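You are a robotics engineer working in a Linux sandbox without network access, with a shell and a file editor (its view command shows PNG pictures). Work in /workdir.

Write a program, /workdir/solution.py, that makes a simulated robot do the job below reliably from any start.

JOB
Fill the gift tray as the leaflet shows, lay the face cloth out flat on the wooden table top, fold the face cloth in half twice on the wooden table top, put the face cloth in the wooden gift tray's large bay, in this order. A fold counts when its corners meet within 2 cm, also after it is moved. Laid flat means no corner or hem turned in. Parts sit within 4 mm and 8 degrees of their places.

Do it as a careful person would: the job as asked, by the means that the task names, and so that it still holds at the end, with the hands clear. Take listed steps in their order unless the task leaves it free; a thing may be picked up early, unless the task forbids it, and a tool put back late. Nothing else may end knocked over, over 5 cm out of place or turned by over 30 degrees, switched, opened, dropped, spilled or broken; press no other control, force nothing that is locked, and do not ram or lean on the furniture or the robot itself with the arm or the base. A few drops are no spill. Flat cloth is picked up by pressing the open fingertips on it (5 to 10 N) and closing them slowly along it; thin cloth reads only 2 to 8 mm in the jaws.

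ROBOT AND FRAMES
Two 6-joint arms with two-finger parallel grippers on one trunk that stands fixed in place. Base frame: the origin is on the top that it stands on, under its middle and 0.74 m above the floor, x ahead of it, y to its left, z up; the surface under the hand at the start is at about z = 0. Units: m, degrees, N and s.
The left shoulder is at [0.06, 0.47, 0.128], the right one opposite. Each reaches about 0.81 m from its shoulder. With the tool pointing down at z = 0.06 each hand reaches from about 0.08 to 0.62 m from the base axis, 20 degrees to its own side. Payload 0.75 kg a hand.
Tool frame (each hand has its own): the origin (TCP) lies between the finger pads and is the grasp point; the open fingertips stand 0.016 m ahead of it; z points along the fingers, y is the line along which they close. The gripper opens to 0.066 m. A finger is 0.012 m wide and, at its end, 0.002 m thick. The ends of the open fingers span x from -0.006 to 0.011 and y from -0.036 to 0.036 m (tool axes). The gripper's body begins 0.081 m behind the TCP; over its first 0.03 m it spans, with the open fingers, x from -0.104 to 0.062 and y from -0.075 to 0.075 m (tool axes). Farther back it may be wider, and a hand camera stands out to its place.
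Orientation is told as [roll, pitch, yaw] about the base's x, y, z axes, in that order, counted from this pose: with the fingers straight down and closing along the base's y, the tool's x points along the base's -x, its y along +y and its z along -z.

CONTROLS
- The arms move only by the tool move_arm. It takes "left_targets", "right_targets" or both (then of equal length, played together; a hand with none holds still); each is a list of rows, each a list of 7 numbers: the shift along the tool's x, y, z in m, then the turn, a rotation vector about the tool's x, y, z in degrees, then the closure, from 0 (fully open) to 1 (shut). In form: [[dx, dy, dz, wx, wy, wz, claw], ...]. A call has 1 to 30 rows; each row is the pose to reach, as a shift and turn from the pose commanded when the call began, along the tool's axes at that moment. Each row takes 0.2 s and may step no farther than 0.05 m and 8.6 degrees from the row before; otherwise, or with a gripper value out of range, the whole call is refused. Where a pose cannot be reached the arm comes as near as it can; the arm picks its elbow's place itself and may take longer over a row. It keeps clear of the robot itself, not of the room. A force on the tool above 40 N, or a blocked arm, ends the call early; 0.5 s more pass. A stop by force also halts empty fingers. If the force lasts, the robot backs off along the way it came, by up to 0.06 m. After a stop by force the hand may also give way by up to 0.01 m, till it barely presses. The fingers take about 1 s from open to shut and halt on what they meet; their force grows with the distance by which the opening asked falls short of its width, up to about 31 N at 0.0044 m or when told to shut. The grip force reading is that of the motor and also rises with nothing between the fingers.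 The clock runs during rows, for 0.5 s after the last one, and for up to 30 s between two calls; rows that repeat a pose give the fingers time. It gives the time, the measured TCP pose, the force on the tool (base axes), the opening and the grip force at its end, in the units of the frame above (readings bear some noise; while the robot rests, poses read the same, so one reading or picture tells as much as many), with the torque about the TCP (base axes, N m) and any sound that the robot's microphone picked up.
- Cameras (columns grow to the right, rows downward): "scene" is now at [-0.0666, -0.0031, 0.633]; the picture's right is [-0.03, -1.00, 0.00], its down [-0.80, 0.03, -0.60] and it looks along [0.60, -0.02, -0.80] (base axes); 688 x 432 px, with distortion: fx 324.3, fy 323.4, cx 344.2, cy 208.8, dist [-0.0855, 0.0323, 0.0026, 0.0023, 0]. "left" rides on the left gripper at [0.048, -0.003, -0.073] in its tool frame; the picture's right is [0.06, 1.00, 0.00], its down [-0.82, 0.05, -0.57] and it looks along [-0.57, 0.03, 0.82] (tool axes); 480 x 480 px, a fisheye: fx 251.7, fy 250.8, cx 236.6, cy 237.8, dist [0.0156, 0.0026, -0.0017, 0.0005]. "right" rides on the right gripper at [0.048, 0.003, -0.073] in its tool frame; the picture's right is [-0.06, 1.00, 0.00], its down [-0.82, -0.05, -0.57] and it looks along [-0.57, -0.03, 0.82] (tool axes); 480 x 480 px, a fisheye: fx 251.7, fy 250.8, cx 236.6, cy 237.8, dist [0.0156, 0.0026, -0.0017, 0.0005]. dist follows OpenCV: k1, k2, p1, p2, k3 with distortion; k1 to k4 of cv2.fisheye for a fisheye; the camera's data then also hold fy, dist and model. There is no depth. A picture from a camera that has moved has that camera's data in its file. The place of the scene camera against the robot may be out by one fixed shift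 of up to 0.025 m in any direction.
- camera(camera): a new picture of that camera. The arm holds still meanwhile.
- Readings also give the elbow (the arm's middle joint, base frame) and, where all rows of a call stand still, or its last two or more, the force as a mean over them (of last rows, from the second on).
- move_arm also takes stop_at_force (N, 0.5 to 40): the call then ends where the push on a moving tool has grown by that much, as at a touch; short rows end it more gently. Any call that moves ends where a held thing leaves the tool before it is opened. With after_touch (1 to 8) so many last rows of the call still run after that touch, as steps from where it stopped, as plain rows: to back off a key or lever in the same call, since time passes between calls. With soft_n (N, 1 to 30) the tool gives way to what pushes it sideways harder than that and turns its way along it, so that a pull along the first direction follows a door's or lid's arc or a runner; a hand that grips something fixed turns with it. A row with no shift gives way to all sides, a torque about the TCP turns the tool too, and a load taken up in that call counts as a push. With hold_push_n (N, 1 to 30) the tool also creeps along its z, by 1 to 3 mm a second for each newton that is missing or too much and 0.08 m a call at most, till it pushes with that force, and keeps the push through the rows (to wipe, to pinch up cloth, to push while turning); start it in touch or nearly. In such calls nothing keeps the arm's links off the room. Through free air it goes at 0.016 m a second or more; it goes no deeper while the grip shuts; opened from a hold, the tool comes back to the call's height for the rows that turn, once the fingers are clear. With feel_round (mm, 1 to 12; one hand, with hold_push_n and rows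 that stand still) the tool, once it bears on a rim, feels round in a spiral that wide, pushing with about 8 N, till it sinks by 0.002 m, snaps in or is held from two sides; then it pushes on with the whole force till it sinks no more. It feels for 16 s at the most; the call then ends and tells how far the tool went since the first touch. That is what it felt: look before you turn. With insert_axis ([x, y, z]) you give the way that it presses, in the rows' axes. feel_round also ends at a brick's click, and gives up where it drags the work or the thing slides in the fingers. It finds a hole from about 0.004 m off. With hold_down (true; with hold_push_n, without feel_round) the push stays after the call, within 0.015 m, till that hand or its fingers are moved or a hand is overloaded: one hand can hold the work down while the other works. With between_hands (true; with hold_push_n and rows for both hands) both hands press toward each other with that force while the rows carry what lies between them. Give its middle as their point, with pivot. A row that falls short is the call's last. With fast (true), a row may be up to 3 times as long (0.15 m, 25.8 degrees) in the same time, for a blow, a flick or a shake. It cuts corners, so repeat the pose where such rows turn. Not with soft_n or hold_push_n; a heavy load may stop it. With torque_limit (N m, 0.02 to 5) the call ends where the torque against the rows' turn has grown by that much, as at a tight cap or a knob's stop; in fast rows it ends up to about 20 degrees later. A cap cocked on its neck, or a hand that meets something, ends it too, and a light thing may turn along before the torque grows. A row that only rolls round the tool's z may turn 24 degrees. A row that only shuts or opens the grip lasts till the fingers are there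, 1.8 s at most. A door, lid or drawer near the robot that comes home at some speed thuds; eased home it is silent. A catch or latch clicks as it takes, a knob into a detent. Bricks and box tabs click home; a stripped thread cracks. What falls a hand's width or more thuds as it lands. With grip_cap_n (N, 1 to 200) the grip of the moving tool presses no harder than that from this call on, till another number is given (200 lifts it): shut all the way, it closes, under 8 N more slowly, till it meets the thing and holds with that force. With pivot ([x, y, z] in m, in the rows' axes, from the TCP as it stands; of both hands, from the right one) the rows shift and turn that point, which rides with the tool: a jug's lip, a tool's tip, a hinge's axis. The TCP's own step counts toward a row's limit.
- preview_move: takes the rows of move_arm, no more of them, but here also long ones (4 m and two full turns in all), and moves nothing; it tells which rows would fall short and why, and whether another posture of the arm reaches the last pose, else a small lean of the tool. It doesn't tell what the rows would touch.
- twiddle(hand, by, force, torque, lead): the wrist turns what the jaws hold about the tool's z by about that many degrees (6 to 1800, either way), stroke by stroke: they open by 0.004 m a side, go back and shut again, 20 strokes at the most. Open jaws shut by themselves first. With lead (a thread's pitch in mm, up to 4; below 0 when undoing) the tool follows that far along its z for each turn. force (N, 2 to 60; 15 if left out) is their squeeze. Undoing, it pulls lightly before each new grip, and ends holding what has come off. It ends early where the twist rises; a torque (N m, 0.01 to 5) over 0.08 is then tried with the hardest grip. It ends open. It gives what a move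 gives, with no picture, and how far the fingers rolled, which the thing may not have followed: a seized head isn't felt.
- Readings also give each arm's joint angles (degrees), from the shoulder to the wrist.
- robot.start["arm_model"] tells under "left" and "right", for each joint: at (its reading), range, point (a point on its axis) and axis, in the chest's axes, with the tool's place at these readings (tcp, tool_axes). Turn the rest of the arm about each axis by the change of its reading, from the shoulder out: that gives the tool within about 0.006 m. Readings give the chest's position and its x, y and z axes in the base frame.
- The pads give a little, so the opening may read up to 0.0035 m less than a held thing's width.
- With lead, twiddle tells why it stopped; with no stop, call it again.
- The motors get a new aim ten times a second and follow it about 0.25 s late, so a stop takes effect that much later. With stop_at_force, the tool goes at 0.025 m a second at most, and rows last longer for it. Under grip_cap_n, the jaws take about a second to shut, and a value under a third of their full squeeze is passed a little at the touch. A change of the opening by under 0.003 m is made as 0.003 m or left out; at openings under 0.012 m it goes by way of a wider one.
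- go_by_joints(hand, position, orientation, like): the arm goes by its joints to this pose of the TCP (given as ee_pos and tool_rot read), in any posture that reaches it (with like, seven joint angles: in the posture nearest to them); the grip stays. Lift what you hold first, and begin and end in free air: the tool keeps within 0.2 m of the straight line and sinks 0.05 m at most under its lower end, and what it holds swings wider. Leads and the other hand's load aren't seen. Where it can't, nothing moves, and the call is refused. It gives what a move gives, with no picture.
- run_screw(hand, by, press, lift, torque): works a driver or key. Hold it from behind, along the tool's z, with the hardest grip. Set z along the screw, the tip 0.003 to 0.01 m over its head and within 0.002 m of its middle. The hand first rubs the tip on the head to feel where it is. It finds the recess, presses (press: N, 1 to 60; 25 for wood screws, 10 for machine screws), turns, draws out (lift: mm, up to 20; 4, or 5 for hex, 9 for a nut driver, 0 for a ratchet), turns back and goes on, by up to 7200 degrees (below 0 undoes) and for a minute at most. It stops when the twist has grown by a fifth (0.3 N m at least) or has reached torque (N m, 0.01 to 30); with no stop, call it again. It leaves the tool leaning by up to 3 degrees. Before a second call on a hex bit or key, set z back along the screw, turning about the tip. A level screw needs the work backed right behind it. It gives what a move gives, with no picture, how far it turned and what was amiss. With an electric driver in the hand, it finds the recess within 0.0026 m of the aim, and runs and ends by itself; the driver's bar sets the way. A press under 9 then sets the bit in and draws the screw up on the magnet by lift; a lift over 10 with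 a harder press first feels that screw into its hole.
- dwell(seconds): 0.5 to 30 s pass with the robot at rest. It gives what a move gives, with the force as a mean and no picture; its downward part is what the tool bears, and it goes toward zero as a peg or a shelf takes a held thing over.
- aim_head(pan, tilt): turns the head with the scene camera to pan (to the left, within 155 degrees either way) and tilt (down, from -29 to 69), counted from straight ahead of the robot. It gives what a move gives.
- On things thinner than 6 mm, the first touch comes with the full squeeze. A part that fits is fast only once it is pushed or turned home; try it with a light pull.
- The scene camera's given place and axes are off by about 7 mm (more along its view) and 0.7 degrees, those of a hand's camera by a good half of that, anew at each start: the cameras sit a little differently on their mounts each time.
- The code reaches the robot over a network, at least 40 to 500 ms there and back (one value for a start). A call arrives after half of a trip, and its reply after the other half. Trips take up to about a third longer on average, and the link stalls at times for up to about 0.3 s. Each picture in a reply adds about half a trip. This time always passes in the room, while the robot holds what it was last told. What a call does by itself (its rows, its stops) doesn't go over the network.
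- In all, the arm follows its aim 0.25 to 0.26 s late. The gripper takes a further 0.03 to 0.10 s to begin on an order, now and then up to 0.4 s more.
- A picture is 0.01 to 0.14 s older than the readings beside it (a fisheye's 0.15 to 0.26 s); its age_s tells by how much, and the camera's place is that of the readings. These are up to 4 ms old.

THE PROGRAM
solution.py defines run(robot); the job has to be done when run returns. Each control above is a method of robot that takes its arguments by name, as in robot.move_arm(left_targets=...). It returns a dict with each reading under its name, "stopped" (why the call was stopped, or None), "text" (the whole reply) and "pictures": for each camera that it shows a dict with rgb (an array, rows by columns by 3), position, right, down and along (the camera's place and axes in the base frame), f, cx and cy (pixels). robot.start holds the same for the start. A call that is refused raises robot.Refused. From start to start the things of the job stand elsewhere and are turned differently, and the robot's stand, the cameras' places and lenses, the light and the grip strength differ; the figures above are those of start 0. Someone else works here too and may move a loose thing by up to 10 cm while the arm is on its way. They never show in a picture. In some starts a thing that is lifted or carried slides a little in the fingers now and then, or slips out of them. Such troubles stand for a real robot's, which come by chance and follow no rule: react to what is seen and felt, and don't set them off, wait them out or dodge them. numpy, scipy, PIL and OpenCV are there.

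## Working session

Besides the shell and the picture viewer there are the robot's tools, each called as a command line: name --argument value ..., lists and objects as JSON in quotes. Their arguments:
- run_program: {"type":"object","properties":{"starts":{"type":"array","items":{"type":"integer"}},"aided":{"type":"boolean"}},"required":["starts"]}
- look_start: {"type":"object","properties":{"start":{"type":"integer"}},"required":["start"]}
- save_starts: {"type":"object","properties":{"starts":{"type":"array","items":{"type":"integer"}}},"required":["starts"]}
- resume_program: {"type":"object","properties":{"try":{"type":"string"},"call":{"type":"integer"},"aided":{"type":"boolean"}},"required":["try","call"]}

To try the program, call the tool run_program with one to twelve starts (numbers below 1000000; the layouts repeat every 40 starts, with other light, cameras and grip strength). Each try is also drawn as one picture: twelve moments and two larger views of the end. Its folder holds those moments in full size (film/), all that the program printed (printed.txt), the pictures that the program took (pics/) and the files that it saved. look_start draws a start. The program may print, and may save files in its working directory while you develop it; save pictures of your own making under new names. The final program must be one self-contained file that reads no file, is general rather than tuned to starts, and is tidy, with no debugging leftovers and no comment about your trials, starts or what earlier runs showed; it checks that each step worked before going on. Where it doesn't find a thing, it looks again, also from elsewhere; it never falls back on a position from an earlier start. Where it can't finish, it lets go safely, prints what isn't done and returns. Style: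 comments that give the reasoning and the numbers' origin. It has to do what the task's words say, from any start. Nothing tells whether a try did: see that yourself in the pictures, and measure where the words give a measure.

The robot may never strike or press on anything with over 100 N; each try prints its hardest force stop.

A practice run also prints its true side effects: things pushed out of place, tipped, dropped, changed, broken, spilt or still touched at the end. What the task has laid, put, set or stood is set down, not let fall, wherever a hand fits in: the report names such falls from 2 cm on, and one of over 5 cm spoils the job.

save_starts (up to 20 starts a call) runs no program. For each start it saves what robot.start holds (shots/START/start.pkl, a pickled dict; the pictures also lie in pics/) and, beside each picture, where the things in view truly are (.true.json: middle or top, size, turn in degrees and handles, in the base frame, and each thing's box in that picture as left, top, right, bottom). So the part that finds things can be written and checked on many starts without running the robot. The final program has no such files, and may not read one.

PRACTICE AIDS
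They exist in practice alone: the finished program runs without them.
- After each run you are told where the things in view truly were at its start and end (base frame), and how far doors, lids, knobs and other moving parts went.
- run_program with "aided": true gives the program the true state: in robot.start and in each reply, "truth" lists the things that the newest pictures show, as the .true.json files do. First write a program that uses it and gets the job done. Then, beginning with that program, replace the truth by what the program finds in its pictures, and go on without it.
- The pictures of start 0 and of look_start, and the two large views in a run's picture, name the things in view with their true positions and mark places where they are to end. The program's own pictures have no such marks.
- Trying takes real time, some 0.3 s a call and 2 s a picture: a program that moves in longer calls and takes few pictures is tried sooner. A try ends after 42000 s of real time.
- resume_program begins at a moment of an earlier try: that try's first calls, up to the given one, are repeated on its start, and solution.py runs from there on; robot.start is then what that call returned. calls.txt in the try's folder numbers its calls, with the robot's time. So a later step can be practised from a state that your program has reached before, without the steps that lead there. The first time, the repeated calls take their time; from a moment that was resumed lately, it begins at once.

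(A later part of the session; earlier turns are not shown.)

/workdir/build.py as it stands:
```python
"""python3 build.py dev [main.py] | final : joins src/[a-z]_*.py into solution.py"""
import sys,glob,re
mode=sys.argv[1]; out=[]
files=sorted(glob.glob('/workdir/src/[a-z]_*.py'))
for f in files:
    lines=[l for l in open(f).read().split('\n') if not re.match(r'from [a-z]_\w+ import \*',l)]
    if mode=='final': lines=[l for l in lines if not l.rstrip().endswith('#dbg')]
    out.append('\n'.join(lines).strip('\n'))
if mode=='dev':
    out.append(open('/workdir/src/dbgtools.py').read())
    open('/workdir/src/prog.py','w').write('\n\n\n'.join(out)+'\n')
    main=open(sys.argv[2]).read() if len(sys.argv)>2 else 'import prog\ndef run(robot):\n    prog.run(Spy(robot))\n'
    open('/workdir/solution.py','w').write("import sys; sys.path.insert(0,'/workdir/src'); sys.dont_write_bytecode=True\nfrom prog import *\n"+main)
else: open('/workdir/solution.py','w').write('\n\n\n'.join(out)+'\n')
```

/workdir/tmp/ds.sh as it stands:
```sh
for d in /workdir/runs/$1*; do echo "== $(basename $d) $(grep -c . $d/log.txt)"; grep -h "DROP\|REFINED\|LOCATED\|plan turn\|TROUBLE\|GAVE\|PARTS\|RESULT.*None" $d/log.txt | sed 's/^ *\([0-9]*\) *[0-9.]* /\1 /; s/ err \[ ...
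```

run_program --starts '[82,83,84,85,86,87,88,90,93,94,96,115]' --aided true

```text
start 82: the program ran to its end; ended at 301 s after 205 calls; force stops 0; side effects: none; picture: runs/112_start82/film.png
truly, at the start (base frame, m): wooden gift tray middle [0.316, 0.34, 0.018], turned -90.0 degrees; slatted soap dish middle [0.486, 0.435, 0.024], turned -90.0 degrees; blossom bath soap middle [0.486, 0.345, 0.021], turned -90.0 degrees; hand balm tin middle [0.365, 0.549, 0.017], turned -16.0 degrees; face cloth middle [0.472, -0.449, 0.007], its own corners [[0.483, -0.5, 0.008], [0.672, -0.513, 0.024], [0.385, -0.462, 0.008], [0.296, -0.353, 0.003]], 62% lying open; wooden table top top [0.346, 0.02, 0.0], turned -90.0 degrees; wooden gift tray's large bay top [0.316, 0.387, 0.006], turned -90.0 degrees; gift board middle [0.486, 0.35, 0.004], turned -90.0 degrees; bath gift leaflet middle [0.636, 0.45, 0.133], turned -90.0 degrees
truly, at the end (base frame, m): wooden gift tray middle [0.317, 0.34, 0.018], turned -90.0 degrees; slatted soap dish middle [0.354, 0.24, 0.022], turned -90.0 degrees; blossom bath soap middle [0.353, 0.24, 0.045], turned -90.0 degrees; hand balm tin middle [0.261, 0.239, 0.023], turned 86.0 degrees; face cloth middle [0.472, -0.449, 0.007], its own corners [[0.483, -0.5, 0.008], [0.672, -0.513, 0.024], [0.385, -0.462, 0.008], [0.296, -0.353, 0.003]], 62% lying open; wooden table top top [0.346, 0.02, 0.0], turned -90.0 degrees; wooden gift tray's large bay top [0.317, 0.387, 0.006], turned -90.0 degrees; bath gift leaflet middle [0.636, 0.45, 0.133], turned -90.0 degrees; gift board middle [0.486, 0.35, 0.004], turned -90.0 degrees; microwave door middle [0.346, -0.904, 0.311], turned to 0.0 degrees (shut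 0.0, open 100.0)
truly, parts that move: microwave door turns from 0 (shut) to 100 (open) degrees: 0 at the start, 0 to 0 on the way, 0 at the end

start 83: the program ran to its end; ended at 344 s after 225 calls; force stops 0; side effects: none; picture: runs/112_start83/film.png
truly, at the start (base frame, m): wooden gift tray middle [0.316, 0.44, 0.018], turned -90.0 degrees; slatted soap dish middle [0.485, 0.568, 0.024], turned -19.0 degrees; blossom bath soap middle [0.486, 0.445, 0.021], turned -90.0 degrees; hand balm tin middle [0.486, 0.36, 0.025], turned -90.0 degrees; face cloth middle [0.404, -0.328, 0.007], its own corners [[0.391, -0.378, 0.008], [0.556, -0.472, 0.024], [0.319, -0.301, 0.008], [0.287, -0.164, 0.003]], 62% lying open; wooden table top top [0.346, 0.12, 0.0], turned -90.0 degrees; wooden gift tray's large bay top [0.316, 0.487, 0.006], turned -90.0 degrees; gift board middle [0.486, 0.45, 0.004], turned -90.0 degrees; bath gift leaflet middle [0.642, 0.558, 0.133], turned -89.0 degrees
truly, at the end (base frame, m): wooden gift tray middle [0.315, 0.44, 0.018], turned -91.0 degrees; slatted soap dish middle [0.351, 0.339, 0.022], turned -91.0 degrees; blossom bath soap middle [0.35, 0.339, 0.045], turned -91.0 degrees; hand balm tin middle [0.258, 0.34, 0.023], turned -71.0 degrees; face cloth middle [0.404, -0.328, 0.007], its own corners [[0.391, -0.378, 0.008], [0.556, -0.472, 0.024], [0.319, -0.301, 0.008], [0.287, -0.164, 0.003]], 62% lying open; wooden table top top [0.346, 0.12, 0.0], turned -90.0 degrees; wooden gift tray's large bay top [0.316, 0.487, 0.006], turned -91.0 degrees; microwave door middle [0.346, -0.804, 0.311], turned to 0.0 degrees (shut 0.0, open 100.0); gift board middle [0.486, 0.45, 0.004], turned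 -90.0 degrees; bath gift leaflet middle [0.642, 0.558, 0.133], turned -89.0 degrees; top left sink unit drawer middle [0.375, -0.891, 0.047], slid to 0.0 (shut 0.0, open 0.475)
truly, parts that move: microwave door turns from 0 (shut) to 100 (open) degrees: 0 at the start, 0 to 0 on the way, 0 at the end; top left sink unit drawer slides from 0 (shut) to 475 (open) mm: 0 at the start, 0 to 0 on the way, 0 at the end

start 84: the program ran to its end; ended at 409 s after 275 calls; force stops 0; side effects: none; picture: runs/112_start84/film.png
truly, at the start (base frame, m): wooden gift tray middle [0.316, 0.44, 0.018], turned -90.0 degrees; slatted soap dish middle [0.486, 0.535, 0.024], turned -90.0 degrees; blossom bath soap middle [0.486, 0.445, 0.021], turned -90.0 degrees; hand balm tin middle [0.513, 0.206, 0.017], turned 143.0 degrees; face cloth middle [0.466, -0.383, 0.007], its own corners [[0.457, -0.434, 0.008], [0.628, -0.515, 0.024], [0.38, -0.362, 0.008], [0.337, -0.228, 0.003]], 62% lying open; wooden table top top [0.346, 0.12, 0.0], turned -90.0 degrees; wooden gift tray's large bay top [0.316, 0.487, 0.006], turned -90.0 degrees; gift board middle [0.486, 0.45, 0.004], turned -90.0 degrees; bath gift leaflet middle [0.643, 0.548, 0.133], turned -89.0 degrees
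truly, at the end (base frame, m): wooden gift tray middle [0.319, 0.44, 0.018], turned -90.0 degrees; slatted soap dish middle [0.355, 0.341, 0.022], turned -90.0 degrees; blossom bath soap middle [0.354, 0.34, 0.045], turned -89.0 degrees; hand balm tin middle [0.263, 0.34, 0.023], turned 159.0 degrees; face cloth middle [0.466, -0.383, 0.007], its own corners [[0.457, -0.434, 0.008], [0.628, -0.515, 0.024], [0.38, -0.362, 0.008], [0.337, -0.228, 0.003]], 62% lying open; wooden table top top [0.346, 0.12, 0.0], turned -90.0 degrees; wooden gift tray's large bay top [0.318, 0.487, 0.006], turned -90.0 degrees; microwave door middle [0.346, -0.804, 0.311], turned to 0.0 degrees (shut 0.0, open 100.0); gift board middle [0.486, 0.45, 0.004], turned -90.0 degrees; bath gift leaflet middle [0.643, 0.548, 0.133], turned -89.0 degrees; top left sink unit drawer middle [0.375, -0.891, 0.047], slid to 0.0 (shut 0.0, open 0.475)
truly, parts that move: microwave door turns from 0 (shut) to 100 (open) degrees: 0 at the start, 0 to 0 on the way, 0 at the end; microwave turntable turns from 0 (shut) to 90 (open) degrees: 0 at the start, 0 to 0 on the way, 0 at the end; top left sink unit drawer slides from 0 (shut) to 475 (open) mm: 0 at the start, 0 to 0 on the way, 0 at the end

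start 85: the program ran to its end; ended at 388 s after 211 calls; force stops 0; side effects: none; picture: runs/112_start85/film.png
truly, at the start (base frame, m): wooden gift tray middle [0.316, 0.44, 0.018], turned -90.0 degrees; slatted soap dish middle [0.486, 0.535, 0.024], turned -90.0 degrees; blossom bath soap middle [0.486, 0.445, 0.021], turned -90.0 degrees; hand balm tin middle [0.468, 0.321, 0.025], turned -104.0 degrees; face cloth middle [0.432, -0.371, 0.007], its own corners [[0.433, -0.423, 0.008], [0.616, -0.472, 0.024], [0.344, -0.367, 0.008], [0.277, -0.244, 0.003]], 62% lying open; wooden table top top [0.346, 0.12, 0.0], turned -90.0 degrees; wooden gift tray's large bay top [0.316, 0.487, 0.006], turned -90.0 degrees; gift board middle [0.486, 0.45, 0.004], turned -90.0 degrees; bath gift leaflet middle [0.648, 0.547, 0.133], turned -89.0 degrees
truly, at the end (base frame, m): wooden gift tray middle [0.316, 0.441, 0.018], turned -90.0 degrees; slatted soap dish middle [0.352, 0.341, 0.022], turned -90.0 degrees; blossom bath soap middle [0.351, 0.341, 0.045], turned -89.0 degrees; hand balm tin middle [0.26, 0.34, 0.023], turned -80.0 degrees; face cloth middle [0.432, -0.371, 0.007], its own corners [[0.433, -0.423, 0.008], [0.616, -0.472, 0.024], [0.344, -0.367, 0.008], [0.277, -0.244, 0.003]], 62% lying open; wooden table top top [0.346, 0.12, 0.0], turned -90.0 degrees; wooden gift tray's large bay top [0.316, 0.488, 0.006], turned -90.0 degrees; microwave door middle [0.346, -0.804, 0.311], turned to 0.0 degrees (shut 0.0, open 100.0); gift board middle [0.486, 0.45, 0.004], turned -90.0 degrees; bath gift leaflet middle [0.648, 0.547, 0.133], turned -89.0 degrees; top left sink unit drawer middle [0.375, -0.891, 0.047], slid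 to 0.0 (shut 0.0, open 0.475)
truly, parts that move: microwave door turns from 0 (shut) to 100 (open) degrees: 0 at the start, 0 to 0 on the way, 0 at the end; microwave turntable turns from 0 (shut) to 90 (open) degrees: 0 at the start, 0 to 0 on the way, 0 at the end; top left sink unit drawer slides from 0 (shut) to 475 (open) mm: 0 at the start, 0 to 0 on the way, 0 at the end

start 86: the program ran to its end; ended at 432 s after 284 calls; force stops 0; side effects: none; picture: runs/112_start86/film.png
truly, at the start (base frame, m): wooden gift tray middle [0.316, 0.44, 0.018], turned -90.0 degrees; slatted soap dish middle [0.474, 0.566, 0.02], turned -170.0 degrees; blossom bath soap middle [0.486, 0.445, 0.021], turned -90.0 degrees; hand balm tin middle [0.499, 0.38, 0.025], turned 95.0 degrees; face cloth middle [0.404, -0.35, 0.007], its own corners [[0.391, -0.401, 0.008], [0.554, -0.497, 0.024], [0.32, -0.323, 0.008], [0.289, -0.185, 0.003]], 61% lying open; wooden table top top [0.346, 0.12, 0.0], turned -90.0 degrees; wooden gift tray's large bay top [0.316, 0.487, 0.006], turned -90.0 degrees; gift board middle [0.486, 0.45, 0.004], turned -90.0 degrees
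truly, at the end (base frame, m): wooden gift tray middle [0.316, 0.44, 0.018], turned -90.0 degrees; slatted soap dish middle [0.352, 0.339, 0.022], turned -90.0 degrees; blossom bath soap middle [0.353, 0.338, 0.045], turned -91.0 degrees; hand balm tin middle [0.26, 0.341, 0.023], turned 121.0 degrees; face cloth middle [0.404, -0.35, 0.007], its own corners [[0.391, -0.401, 0.008], [0.554, -0.497, 0.024], [0.32, -0.323, 0.008], [0.289, -0.185, 0.003]], 61% lying open; wooden table top top [0.346, 0.12, 0.0], turned -90.0 degrees; wooden gift tray's large bay top [0.316, 0.487, 0.006], turned -90.0 degrees; microwave door middle [0.346, -0.804, 0.311], turned to 0.0 degrees (shut 0.0, open 100.0); gift board middle [0.486, 0.45, 0.004], turned -90.0 degrees; bath gift leaflet middle [0.636, 0.55, 0.133], turned -90.0 degrees
truly, parts that move: microwave door turns from 0 (shut) to 100 (open) degrees: 0 at the start, 0 to 0 on the way, 0 at the end; top left sink unit drawer slides from 0 (shut) to 475 (open) mm: 0 at the start, 0 to 0 on the way, 0 at the end

start 87: the program ran to its end; ended at 749 s after 412 calls; force stops 0; side effects: none; picture: runs/112_start87/film.png
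truly, at the start (base frame, m): wooden gift tray middle [0.313, 0.457, 0.018], turned -90.0 degrees; slatted soap dish middle [0.486, 0.535, 0.024], turned -90.0 degrees; blossom bath soap middle [0.486, 0.445, 0.021], turned -90.0 degrees; hand balm tin middle [0.485, 0.304, 0.022], turned 140.0 degrees; face cloth middle [0.493, -0.362, 0.007], its own corners [[0.492, -0.414, 0.008], [0.672, -0.471, 0.024], [0.405, -0.354, 0.008], [0.345, -0.227, 0.003]], 62% lying open; wooden table top top [0.346, 0.12, 0.0], turned -90.0 degrees; wooden gift tray's large bay top [0.313, 0.504, 0.006], turned -90.0 degrees; gift board middle [0.486, 0.45, 0.004], turned -90.0 degrees; bath gift leaflet middle [0.64, 0.553, 0.133], turned -91.0 degrees
truly, at the end (base frame, m): wooden gift tray middle [0.317, 0.454, 0.018], turned -90.0 degrees; slatted soap dish middle [0.354, 0.354, 0.022], turned -90.0 degrees; blossom bath soap middle [0.353, 0.353, 0.045], turned -90.0 degrees; hand balm tin middle [0.261, 0.353, 0.023], turned 149.0 degrees; face cloth middle [0.493, -0.362, 0.007], its own corners [[0.492, -0.414, 0.008], [0.672, -0.471, 0.024], [0.405, -0.354, 0.008], [0.345, -0.227, 0.003]], 62% lying open; wooden table top top [0.346, 0.12, 0.0], turned -90.0 degrees; wooden gift tray's large bay top [0.317, 0.501, 0.006], turned -90.0 degrees; microwave door middle [0.346, -0.804, 0.311], turned to 0.0 degrees (shut 0.0, open 100.0); gift board middle [0.486, 0.45, 0.004], turned -90.0 degrees; bath gift leaflet middle [0.64, 0.553, 0.133], turned -91.0 degrees; top left sink unit drawer middle [0.375, -0.891, 0.047], slid to 0.0 (shut 0.0, open 0.475)
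truly, parts that move: microwave door turns from 0 (shut) to 100 (open) degrees: 0 at the start, 0 to 0 on the way, 0 at the end; top left sink unit drawer slides from 0 (shut) to 475 (open) mm: 0 at the start, 0 to 0 on the way, 0 at the end

start 88: the program ran to its end; ended at 464 s after 336 calls; force stops 0; side effects: none; picture: runs/112_start88/film.png
truly, at the start (base frame, m): wooden gift tray middle [0.316, 0.39, 0.018], turned -90.0 degrees; slatted soap dish middle [0.486, 0.485, 0.024], turned -90.0 degrees; blossom bath soap middle [0.486, 0.395, 0.021], turned -90.0 degrees; hand balm tin middle [0.469, 0.248, 0.021], turned 28.0 degrees; face cloth middle [0.39, -0.416, 0.007], its own corners [[0.381, -0.468, 0.008], [0.551, -0.55, 0.024], [0.304, -0.395, 0.008], [0.262, -0.261, 0.003]], 62% lying open; wooden table top top [0.346, 0.07, 0.0], turned -90.0 degrees; wooden gift tray's large bay top [0.316, 0.437, 0.006], turned -90.0 degrees; gift board middle [0.486, 0.4, 0.004], turned -90.0 degrees; bath gift leaflet middle [0.636, 0.5, 0.133], turned -90.0 degrees
truly, at the end (base frame, m): wooden gift tray middle [0.316, 0.39, 0.018], turned -90.0 degrees; slatted soap dish middle [0.351, 0.291, 0.022], turned -91.0 degrees; blossom bath soap middle [0.35, 0.29, 0.045], turned -91.0 degrees; hand balm tin middle [0.26, 0.29, 0.023], turned -64.0 degrees; face cloth middle [0.39, -0.416, 0.007], its own corners [[0.381, -0.468, 0.008], [0.551, -0.55, 0.024], [0.304, -0.395, 0.008], [0.262, -0.261, 0.003]], 62% lying open; wooden table top top [0.346, 0.07, 0.0], turned -90.0 degrees; wooden gift tray's large bay top [0.316, 0.437, 0.006], turned -90.0 degrees; microwave door middle [0.346, -0.854, 0.311], turned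 to 0.0 degrees (shut 0.0, open 100.0); gift board middle [0.486, 0.4, 0.004], turned -90.0 degrees; bath gift leaflet middle [0.636, 0.5, 0.133], turned -90.0 degrees
truly, parts that move: microwave door turns from 0 (shut) to 100 (open) degrees: 0 at the start, 0 to 0 on the way, 0 at the end

start 90: the program ran to its end; ended at 451 s after 276 calls; force stops 0; side effects: none; picture: runs/112_start90/film.png
truly, at the start (base frame, m): wooden gift tray middle [0.316, 0.44, 0.018], turned -90.0 degrees; slatted soap dish middle [0.486, 0.535, 0.024], turned -90.0 degrees; blossom bath soap middle [0.486, 0.445, 0.021], turned -90.0 degrees; hand balm tin middle [0.461, 0.324, 0.025], turned 180.0 degrees; face cloth middle [0.413, -0.368, 0.007], its own corners [[0.394, -0.416, 0.008], [0.544, -0.531, 0.024], [0.332, -0.331, 0.008], [0.318, -0.191, 0.003]], 62% lying open; wooden table top top [0.346, 0.12, 0.0], turned -90.0 degrees; wooden gift tray's large bay top [0.316, 0.487, 0.006], turned -90.0 degrees; microwave door middle [0.346, -0.804, 0.311], turned to 0.0 degrees (shut 0.0, open 100.0); gift board middle [0.486, 0.45, 0.004], turned -90.0 degrees
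truly, at the end (base frame, m): wooden gift tray middle [0.316, 0.44, 0.018], turned -90.0 degrees; slatted soap dish middle [0.351, 0.34, 0.022], turned -90.0 degrees; blossom bath soap middle [0.35, 0.341, 0.045], turned -90.0 degrees; hand balm tin middle [0.259, 0.34, 0.023], turned -118.0 degrees; face cloth middle [0.413, -0.368, 0.007], its own corners [[0.394, -0.416, 0.008], [0.544, -0.531, 0.024], [0.332, -0.331, 0.008], [0.318, -0.191, 0.003]], 62% lying open; wooden table top top [0.346, 0.12, 0.0], turned -90.0 degrees; wooden gift tray's large bay top [0.316, 0.487, 0.006], turned -90.0 degrees; microwave door middle [0.346, -0.804, 0.311], turned to 0.0 degrees (shut 0.0, open 100.0); gift board middle [0.486, 0.45, 0.004], turned -90.0 degrees; bath gift leaflet middle [0.636, 0.55, 0.133], turned -90.0 degrees; top left sink unit drawer middle [0.375, -0.891, 0.047], slid to 0.0 (shut 0.0, open 0.475)
truly, parts that move: microwave door turns from 0 (shut) to 100 (open) degrees: 0 at the start, 0 to 0 on the way, 0 at the end; top left sink unit drawer slides from 0 (shut) to 475 (open) mm: 0 at the start, 0 to 0 on the way, 0 at the end

start 93: the program ran to its end; ended at 337 s after 178 calls; force stops 0; side effects: none; picture: runs/112_start93/film.png
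truly, at the start (base frame, m): wooden gift tray middle [0.31, 0.454, 0.018], turned -90.0 degrees; slatted soap dish middle [0.486, 0.535, 0.024], turned -90.0 degrees; blossom bath soap middle [0.486, 0.445, 0.021], turned -90.0 degrees; hand balm tin middle [0.375, 0.233, 0.017], turned 13.0 degrees; face cloth middle [0.367, -0.361, 0.007], its own corners [[0.35, -0.41, 0.008], [0.504, -0.519, 0.024], [0.285, -0.326, 0.008], [0.266, -0.187, 0.003]], 62% lying open; wooden table top top [0.346, 0.12, 0.0], turned -90.0 degrees; wooden gift tray's large bay top [0.31, 0.501, 0.006], turned -90.0 degrees; gift board middle [0.486, 0.45, 0.004], turned -90.0 degrees
truly, at the end (base frame, m): wooden gift tray middle [0.31, 0.454, 0.018], turned -90.0 degrees; slatted soap dish middle [0.346, 0.354, 0.022], turned -90.0 degrees; blossom bath soap middle [0.347, 0.354, 0.045], turned -90.0 degrees; hand balm tin middle [0.255, 0.353, 0.023], turned 59.0 degrees; face cloth middle [0.367, -0.361, 0.007], its own corners [[0.35, -0.41, 0.008], [0.504, -0.519, 0.024], [0.285, -0.326, 0.008], [0.266, -0.187, 0.003]], 62% lying open; wooden table top top [0.346, 0.12, 0.0], turned -90.0 degrees; wooden gift tray's large bay top [0.31, 0.501, 0.006], turned -90.0 degrees; microwave door middle [0.346, -0.804, 0.311], turned to 0.0 degrees (shut 0.0, open 100.0); gift board middle [0.486, 0.45, 0.004], turned -90.0 degrees; bath gift leaflet middle [0.636, 0.55, 0.133], turned -90.0 degrees; top left sink unit drawer middle [0.375, -0.891, 0.047], slid to 0.0 (shut 0.0, open 0.475)
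truly, parts that move: microwave door turns from 0 (shut) to 100 (open) degrees: 0 at the start, 0 to 0 on the way, 0 at the end; top left sink unit drawer slides from 0 (shut) to 475 (open) mm: 0 at the start, 0 to 0 on the way, 0 at the end

start 94: the program ran to its end; ended at 376 s after 250 calls; force stops 0; side effects: none; picture: runs/112_start94/film.png
truly, at the start (base frame, m): wooden gift tray middle [0.316, 0.44, 0.018], turned -90.0 degrees; slatted soap dish middle [0.486, 0.535, 0.024], turned -90.0 degrees; blossom bath soap middle [0.486, 0.445, 0.021], turned -90.0 degrees; hand balm tin middle [0.577, 0.254, 0.017], turned 152.0 degrees; face cloth middle [0.401, -0.354, 0.007], its own corners [[0.41, -0.405, 0.008], [0.598, -0.423, 0.024], [0.312, -0.364, 0.008], [0.227, -0.253, 0.003]], 62% lying open; wooden table top top [0.346, 0.12, 0.0], turned -90.0 degrees; wooden gift tray's large bay top [0.316, 0.487, 0.006], turned -90.0 degrees; gift board middle [0.486, 0.45, 0.004], turned -90.0 degrees
truly, at the end (base frame, m): wooden gift tray middle [0.316, 0.44, 0.018], turned -90.0 degrees; slatted soap dish middle [0.351, 0.34, 0.022], turned -90.0 degrees; blossom bath soap middle [0.35, 0.34, 0.045], turned -90.0 degrees; hand balm tin middle [0.259, 0.341, 0.023], turned -118.0 degrees; face cloth middle [0.401, -0.354, 0.007], its own corners [[0.41, -0.405, 0.008], [0.598, -0.423, 0.024], [0.312, -0.364, 0.008], [0.227, -0.253, 0.003]], 62% lying open; wooden table top top [0.346, 0.12, 0.0], turned -90.0 degrees; wooden gift tray's large bay top [0.316, 0.487, 0.006], turned -90.0 degrees; microwave door middle [0.346, -0.804, 0.311], turned to 0.0 degrees (shut 0.0, open 100.0); gift board middle [0.486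, 0.45, 0.004], turned -90.0 degrees; microwave turntable middle [0.511, -0.812, 0.219], turned to 0.0 degrees (shut 0.0, open 90.0); bath gift leaflet middle [0.652, 0.55, 0.133], turned -89.0 degrees; top left sink unit drawer middle [0.375, -0.891, 0.047], slid to 0.0 (shut 0.0, open 0.475)
truly, parts that move: microwave door turns from 0 (shut) to 100 (open) degrees: 0 at the start, 0 to 0 on the way, 0 at the end; top left sink unit drawer slides from 0 (shut) to 475 (open) mm: 0 at the start, 0 to 0 on the way, 0 at the end; microwave turntable turns from 0 (shut) to 90 (open) degrees: 0 at the start, 0 to 0 on the way, 0 at the end

start 96: the program ran to its end; ended at 253 s after 188 calls; force stops 0; side effects: none; picture: runs/112_start96/film.png
truly, at the start (base frame, m): wooden gift tray middle [0.316, 0.44, 0.018], turned -90.0 degrees; slatted soap dish middle [0.486, 0.535, 0.024], turned -90.0 degrees; blossom bath soap middle [0.486, 0.445, 0.021], turned -90.0 degrees; hand balm tin middle [0.48, 0.326, 0.025], turned -63.0 degrees; face cloth middle [0.385, -0.354, 0.007], its own corners [[0.389, -0.405, 0.008], [0.574, -0.442, 0.024], [0.296, -0.355, 0.008], [0.222, -0.236, 0.003]], 62% lying open; wooden table top top [0.346, 0.12, 0.0], turned -90.0 degrees; wooden gift tray's large bay top [0.316, 0.487, 0.006], turned -90.0 degrees; microwave door middle [0.346, -0.804, 0.311], turned to 0.0 degrees (shut 0.0, open 100.0); gift board middle [0.486, 0.45, 0.004], turned -90.0 degrees; top left sink unit drawer middle [0.375, -0.891, 0.047], slid to 0.0 (shut 0.0, open 0.475)
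truly, at the end (base frame, m): wooden gift tray middle [0.315, 0.441, 0.018], turned -90.0 degrees; slatted soap dish middle [0.349, 0.342, 0.022], turned -90.0 degrees; blossom bath soap middle [0.348, 0.343, 0.045], turned -90.0 degrees; hand balm tin middle [0.258, 0.341, 0.023], turned -46.0 degrees; face cloth middle [0.385, -0.354, 0.007], its own corners [[0.389, -0.405, 0.008], [0.574, -0.442, 0.024], [0.296, -0.355, 0.008], [0.222, -0.236, 0.003]], 62% lying open; wooden table top top [0.346, 0.12, 0.0], turned -90.0 degrees; wooden gift tray's large bay top [0.315, 0.488, 0.006], turned -90.0 degrees; microwave door middle [0.346, -0.804, 0.311], turned to 0.0 degrees (shut 0.0, open 100.0); gift board middle [0.486, 0.45, 0.004], turned -90.0 degrees; bath gift leaflet middle [0.636, 0.55, 0.133], turned -90.0 degrees; top left sink unit drawer middle [0.375, -0.891, 0.047], slid to 0.0 (shut 0.0, open 0.475)
truly, parts that move: microwave door turns from 0 (shut) to 100 (open) degrees: 0 at the start, 0 to 0 on the way, 0 at the end; top left sink unit drawer slides from 0 (shut) to 475 (open) mm: 0 at the start, 0 to 0 on the way, 0 at the end

start 115: the program ran to its end; ended at 474 s after 297 calls; force stops 0; side effects: none; picture: runs/112_start115/film.png
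truly, at the start (base frame, m): wooden gift tray middle [0.311, 0.374, 0.018], turned 92.0 degrees; slatted soap dish middle [0.486, 0.535, 0.024], turned -90.0 degrees; blossom bath soap middle [0.486, 0.445, 0.021], turned -90.0 degrees; hand balm tin middle [0.475, 0.38, 0.025], turned 170.0 degrees; face cloth middle [0.414, -0.384, 0.007], its own corners [[0.399, -0.434, 0.008], [0.559, -0.535, 0.024], [0.33, -0.354, 0.008], [0.304, -0.216, 0.003]], 62% lying open; wooden table top top [0.346, 0.12, 0.0], turned -90.0 degrees; wooden gift tray's large bay top [0.313, 0.327, 0.006], turned 92.0 degrees; gift board middle [0.486, 0.45, 0.004], turned -90.0 degrees
truly, at the end (base frame, m): wooden gift tray middle [0.31, 0.376, 0.018], turned 93.0 degrees; slatted soap dish middle [0.269, 0.475, 0.022], turned -87.0 degrees; blossom bath soap middle [0.269, 0.474, 0.045], turned -87.0 degrees; hand balm tin middle [0.362, 0.479, 0.023], turned -175.0 degrees; face cloth middle [0.414, -0.384, 0.007], its own corners [[0.399, -0.434, 0.008], [0.559, -0.535, 0.024], [0.33, -0.354, 0.008], [0.304, -0.216, 0.003]], 62% lying open; wooden table top top [0.346, 0.12, 0.0], turned -90.0 degrees; wooden gift tray's large bay top [0.312, 0.329, 0.006], turned 93.0 degrees; microwave door middle [0.346, -0.804, 0.311], turned to 0.0 degrees (shut 0.0, open 100.0); gift board middle [0.486, 0.45, 0.004], turned -90.0 degrees; bath gift leaflet middle [0.649, 0.556, 0.133], turned -89.0 degrees; top left sink unit drawer middle [0.375, -0.891, 0.047], slid to 0.0 (shut 0.0, open 0.475)
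truly, parts that move: microwave door turns from 0 (shut) to 100 (open) degrees: 0 at the start, 0 to 0 on the way, 0 at the end; top left sink unit drawer slides from 0 (shut) to 475 (open) mm: 0 at the start, 0 to 0 on the way, 0 at the end
```

```bash
cd /workdir && sh tmp/ds.sh 112 | grep -c TROUBLE; sh tmp/ds.sh 112 | grep "PARTS" | cut -c1-200; python3 build.py final && python3 tmp/unused.py; wc solution.py; cp solution.py tmp/final_113.py
```

```text
0
297 PARTS  dish [1 -0.5 22] y0 t0 soap [0 -0.5 45] y0 t0 tin [0.1 -1.3 23] y-88 t0
205 PARTS  dish [0 0.7 22] y0 t0 soap [0 -0.3 45] y0 t0 tin [1 0 23] y-4 t0
225 PARTS  dish [0.4 1.5 22] y0 t0 soap [0.4 0.5 45] y0 t0 tin [1 0.8 23] y20 t0
275 PARTS  dish [-1 -0.3 22] y0 t0 soap [-0 -1.3 45] y1 t0 tin [-0 -0 23] y69 t0
211 PARTS  dish [-0 -0.3 22] y0 t0 soap [-0 -1.3 45] y1 t0 tin [1 -0 23] y10 t0
284 PARTS  dish [1 -0.3 22] y0 t0 soap [2 0.7 45] y-1 t0 tin [-1 -0 23] y31 t0
412 PARTS  dish [0 0.7 22] y0 t0 soap [1 -0.3 45] y0 t0 tin [1 -0 23] y59 t0
336 PARTS  dish [-1 -1.3 22] y-1 t0 soap [0 -2.3 45] y-1 t0 tin [0 -0 23] y26 t0
276 PARTS  dish [-0 -1.3 22] y0 t0 soap [-1 -2.3 45] y0 t0 tin [-0 -1 23] y-28 t0
178 PARTS  dish [0 -0.3 22] y0 t0 soap [0 0.7 45] y0 t0 tin [1 1 23] y-31 t0
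250 PARTS  dish [-0 -1.3 22] y0 t0 soap [-0 -2.3 45] y0 t0 tin [-1 -1 23] y-28 t0
188 PARTS  dish [-1 -2.3 22] y0 t0 soap [-2 -3.3 45] y0 t0 tin [-0 -1 23] y44 t0
def __init__ 114
def __init__ 189
def __init__ 247
def __init__ 446
def __init__ 686
def __init__ 764
def __init__ 1067
def __init__ 1098
def __init__ 1526
def __init__ 1543
def __init__ 1695
undefined set()
  2033  13932 107976 solution.py
```

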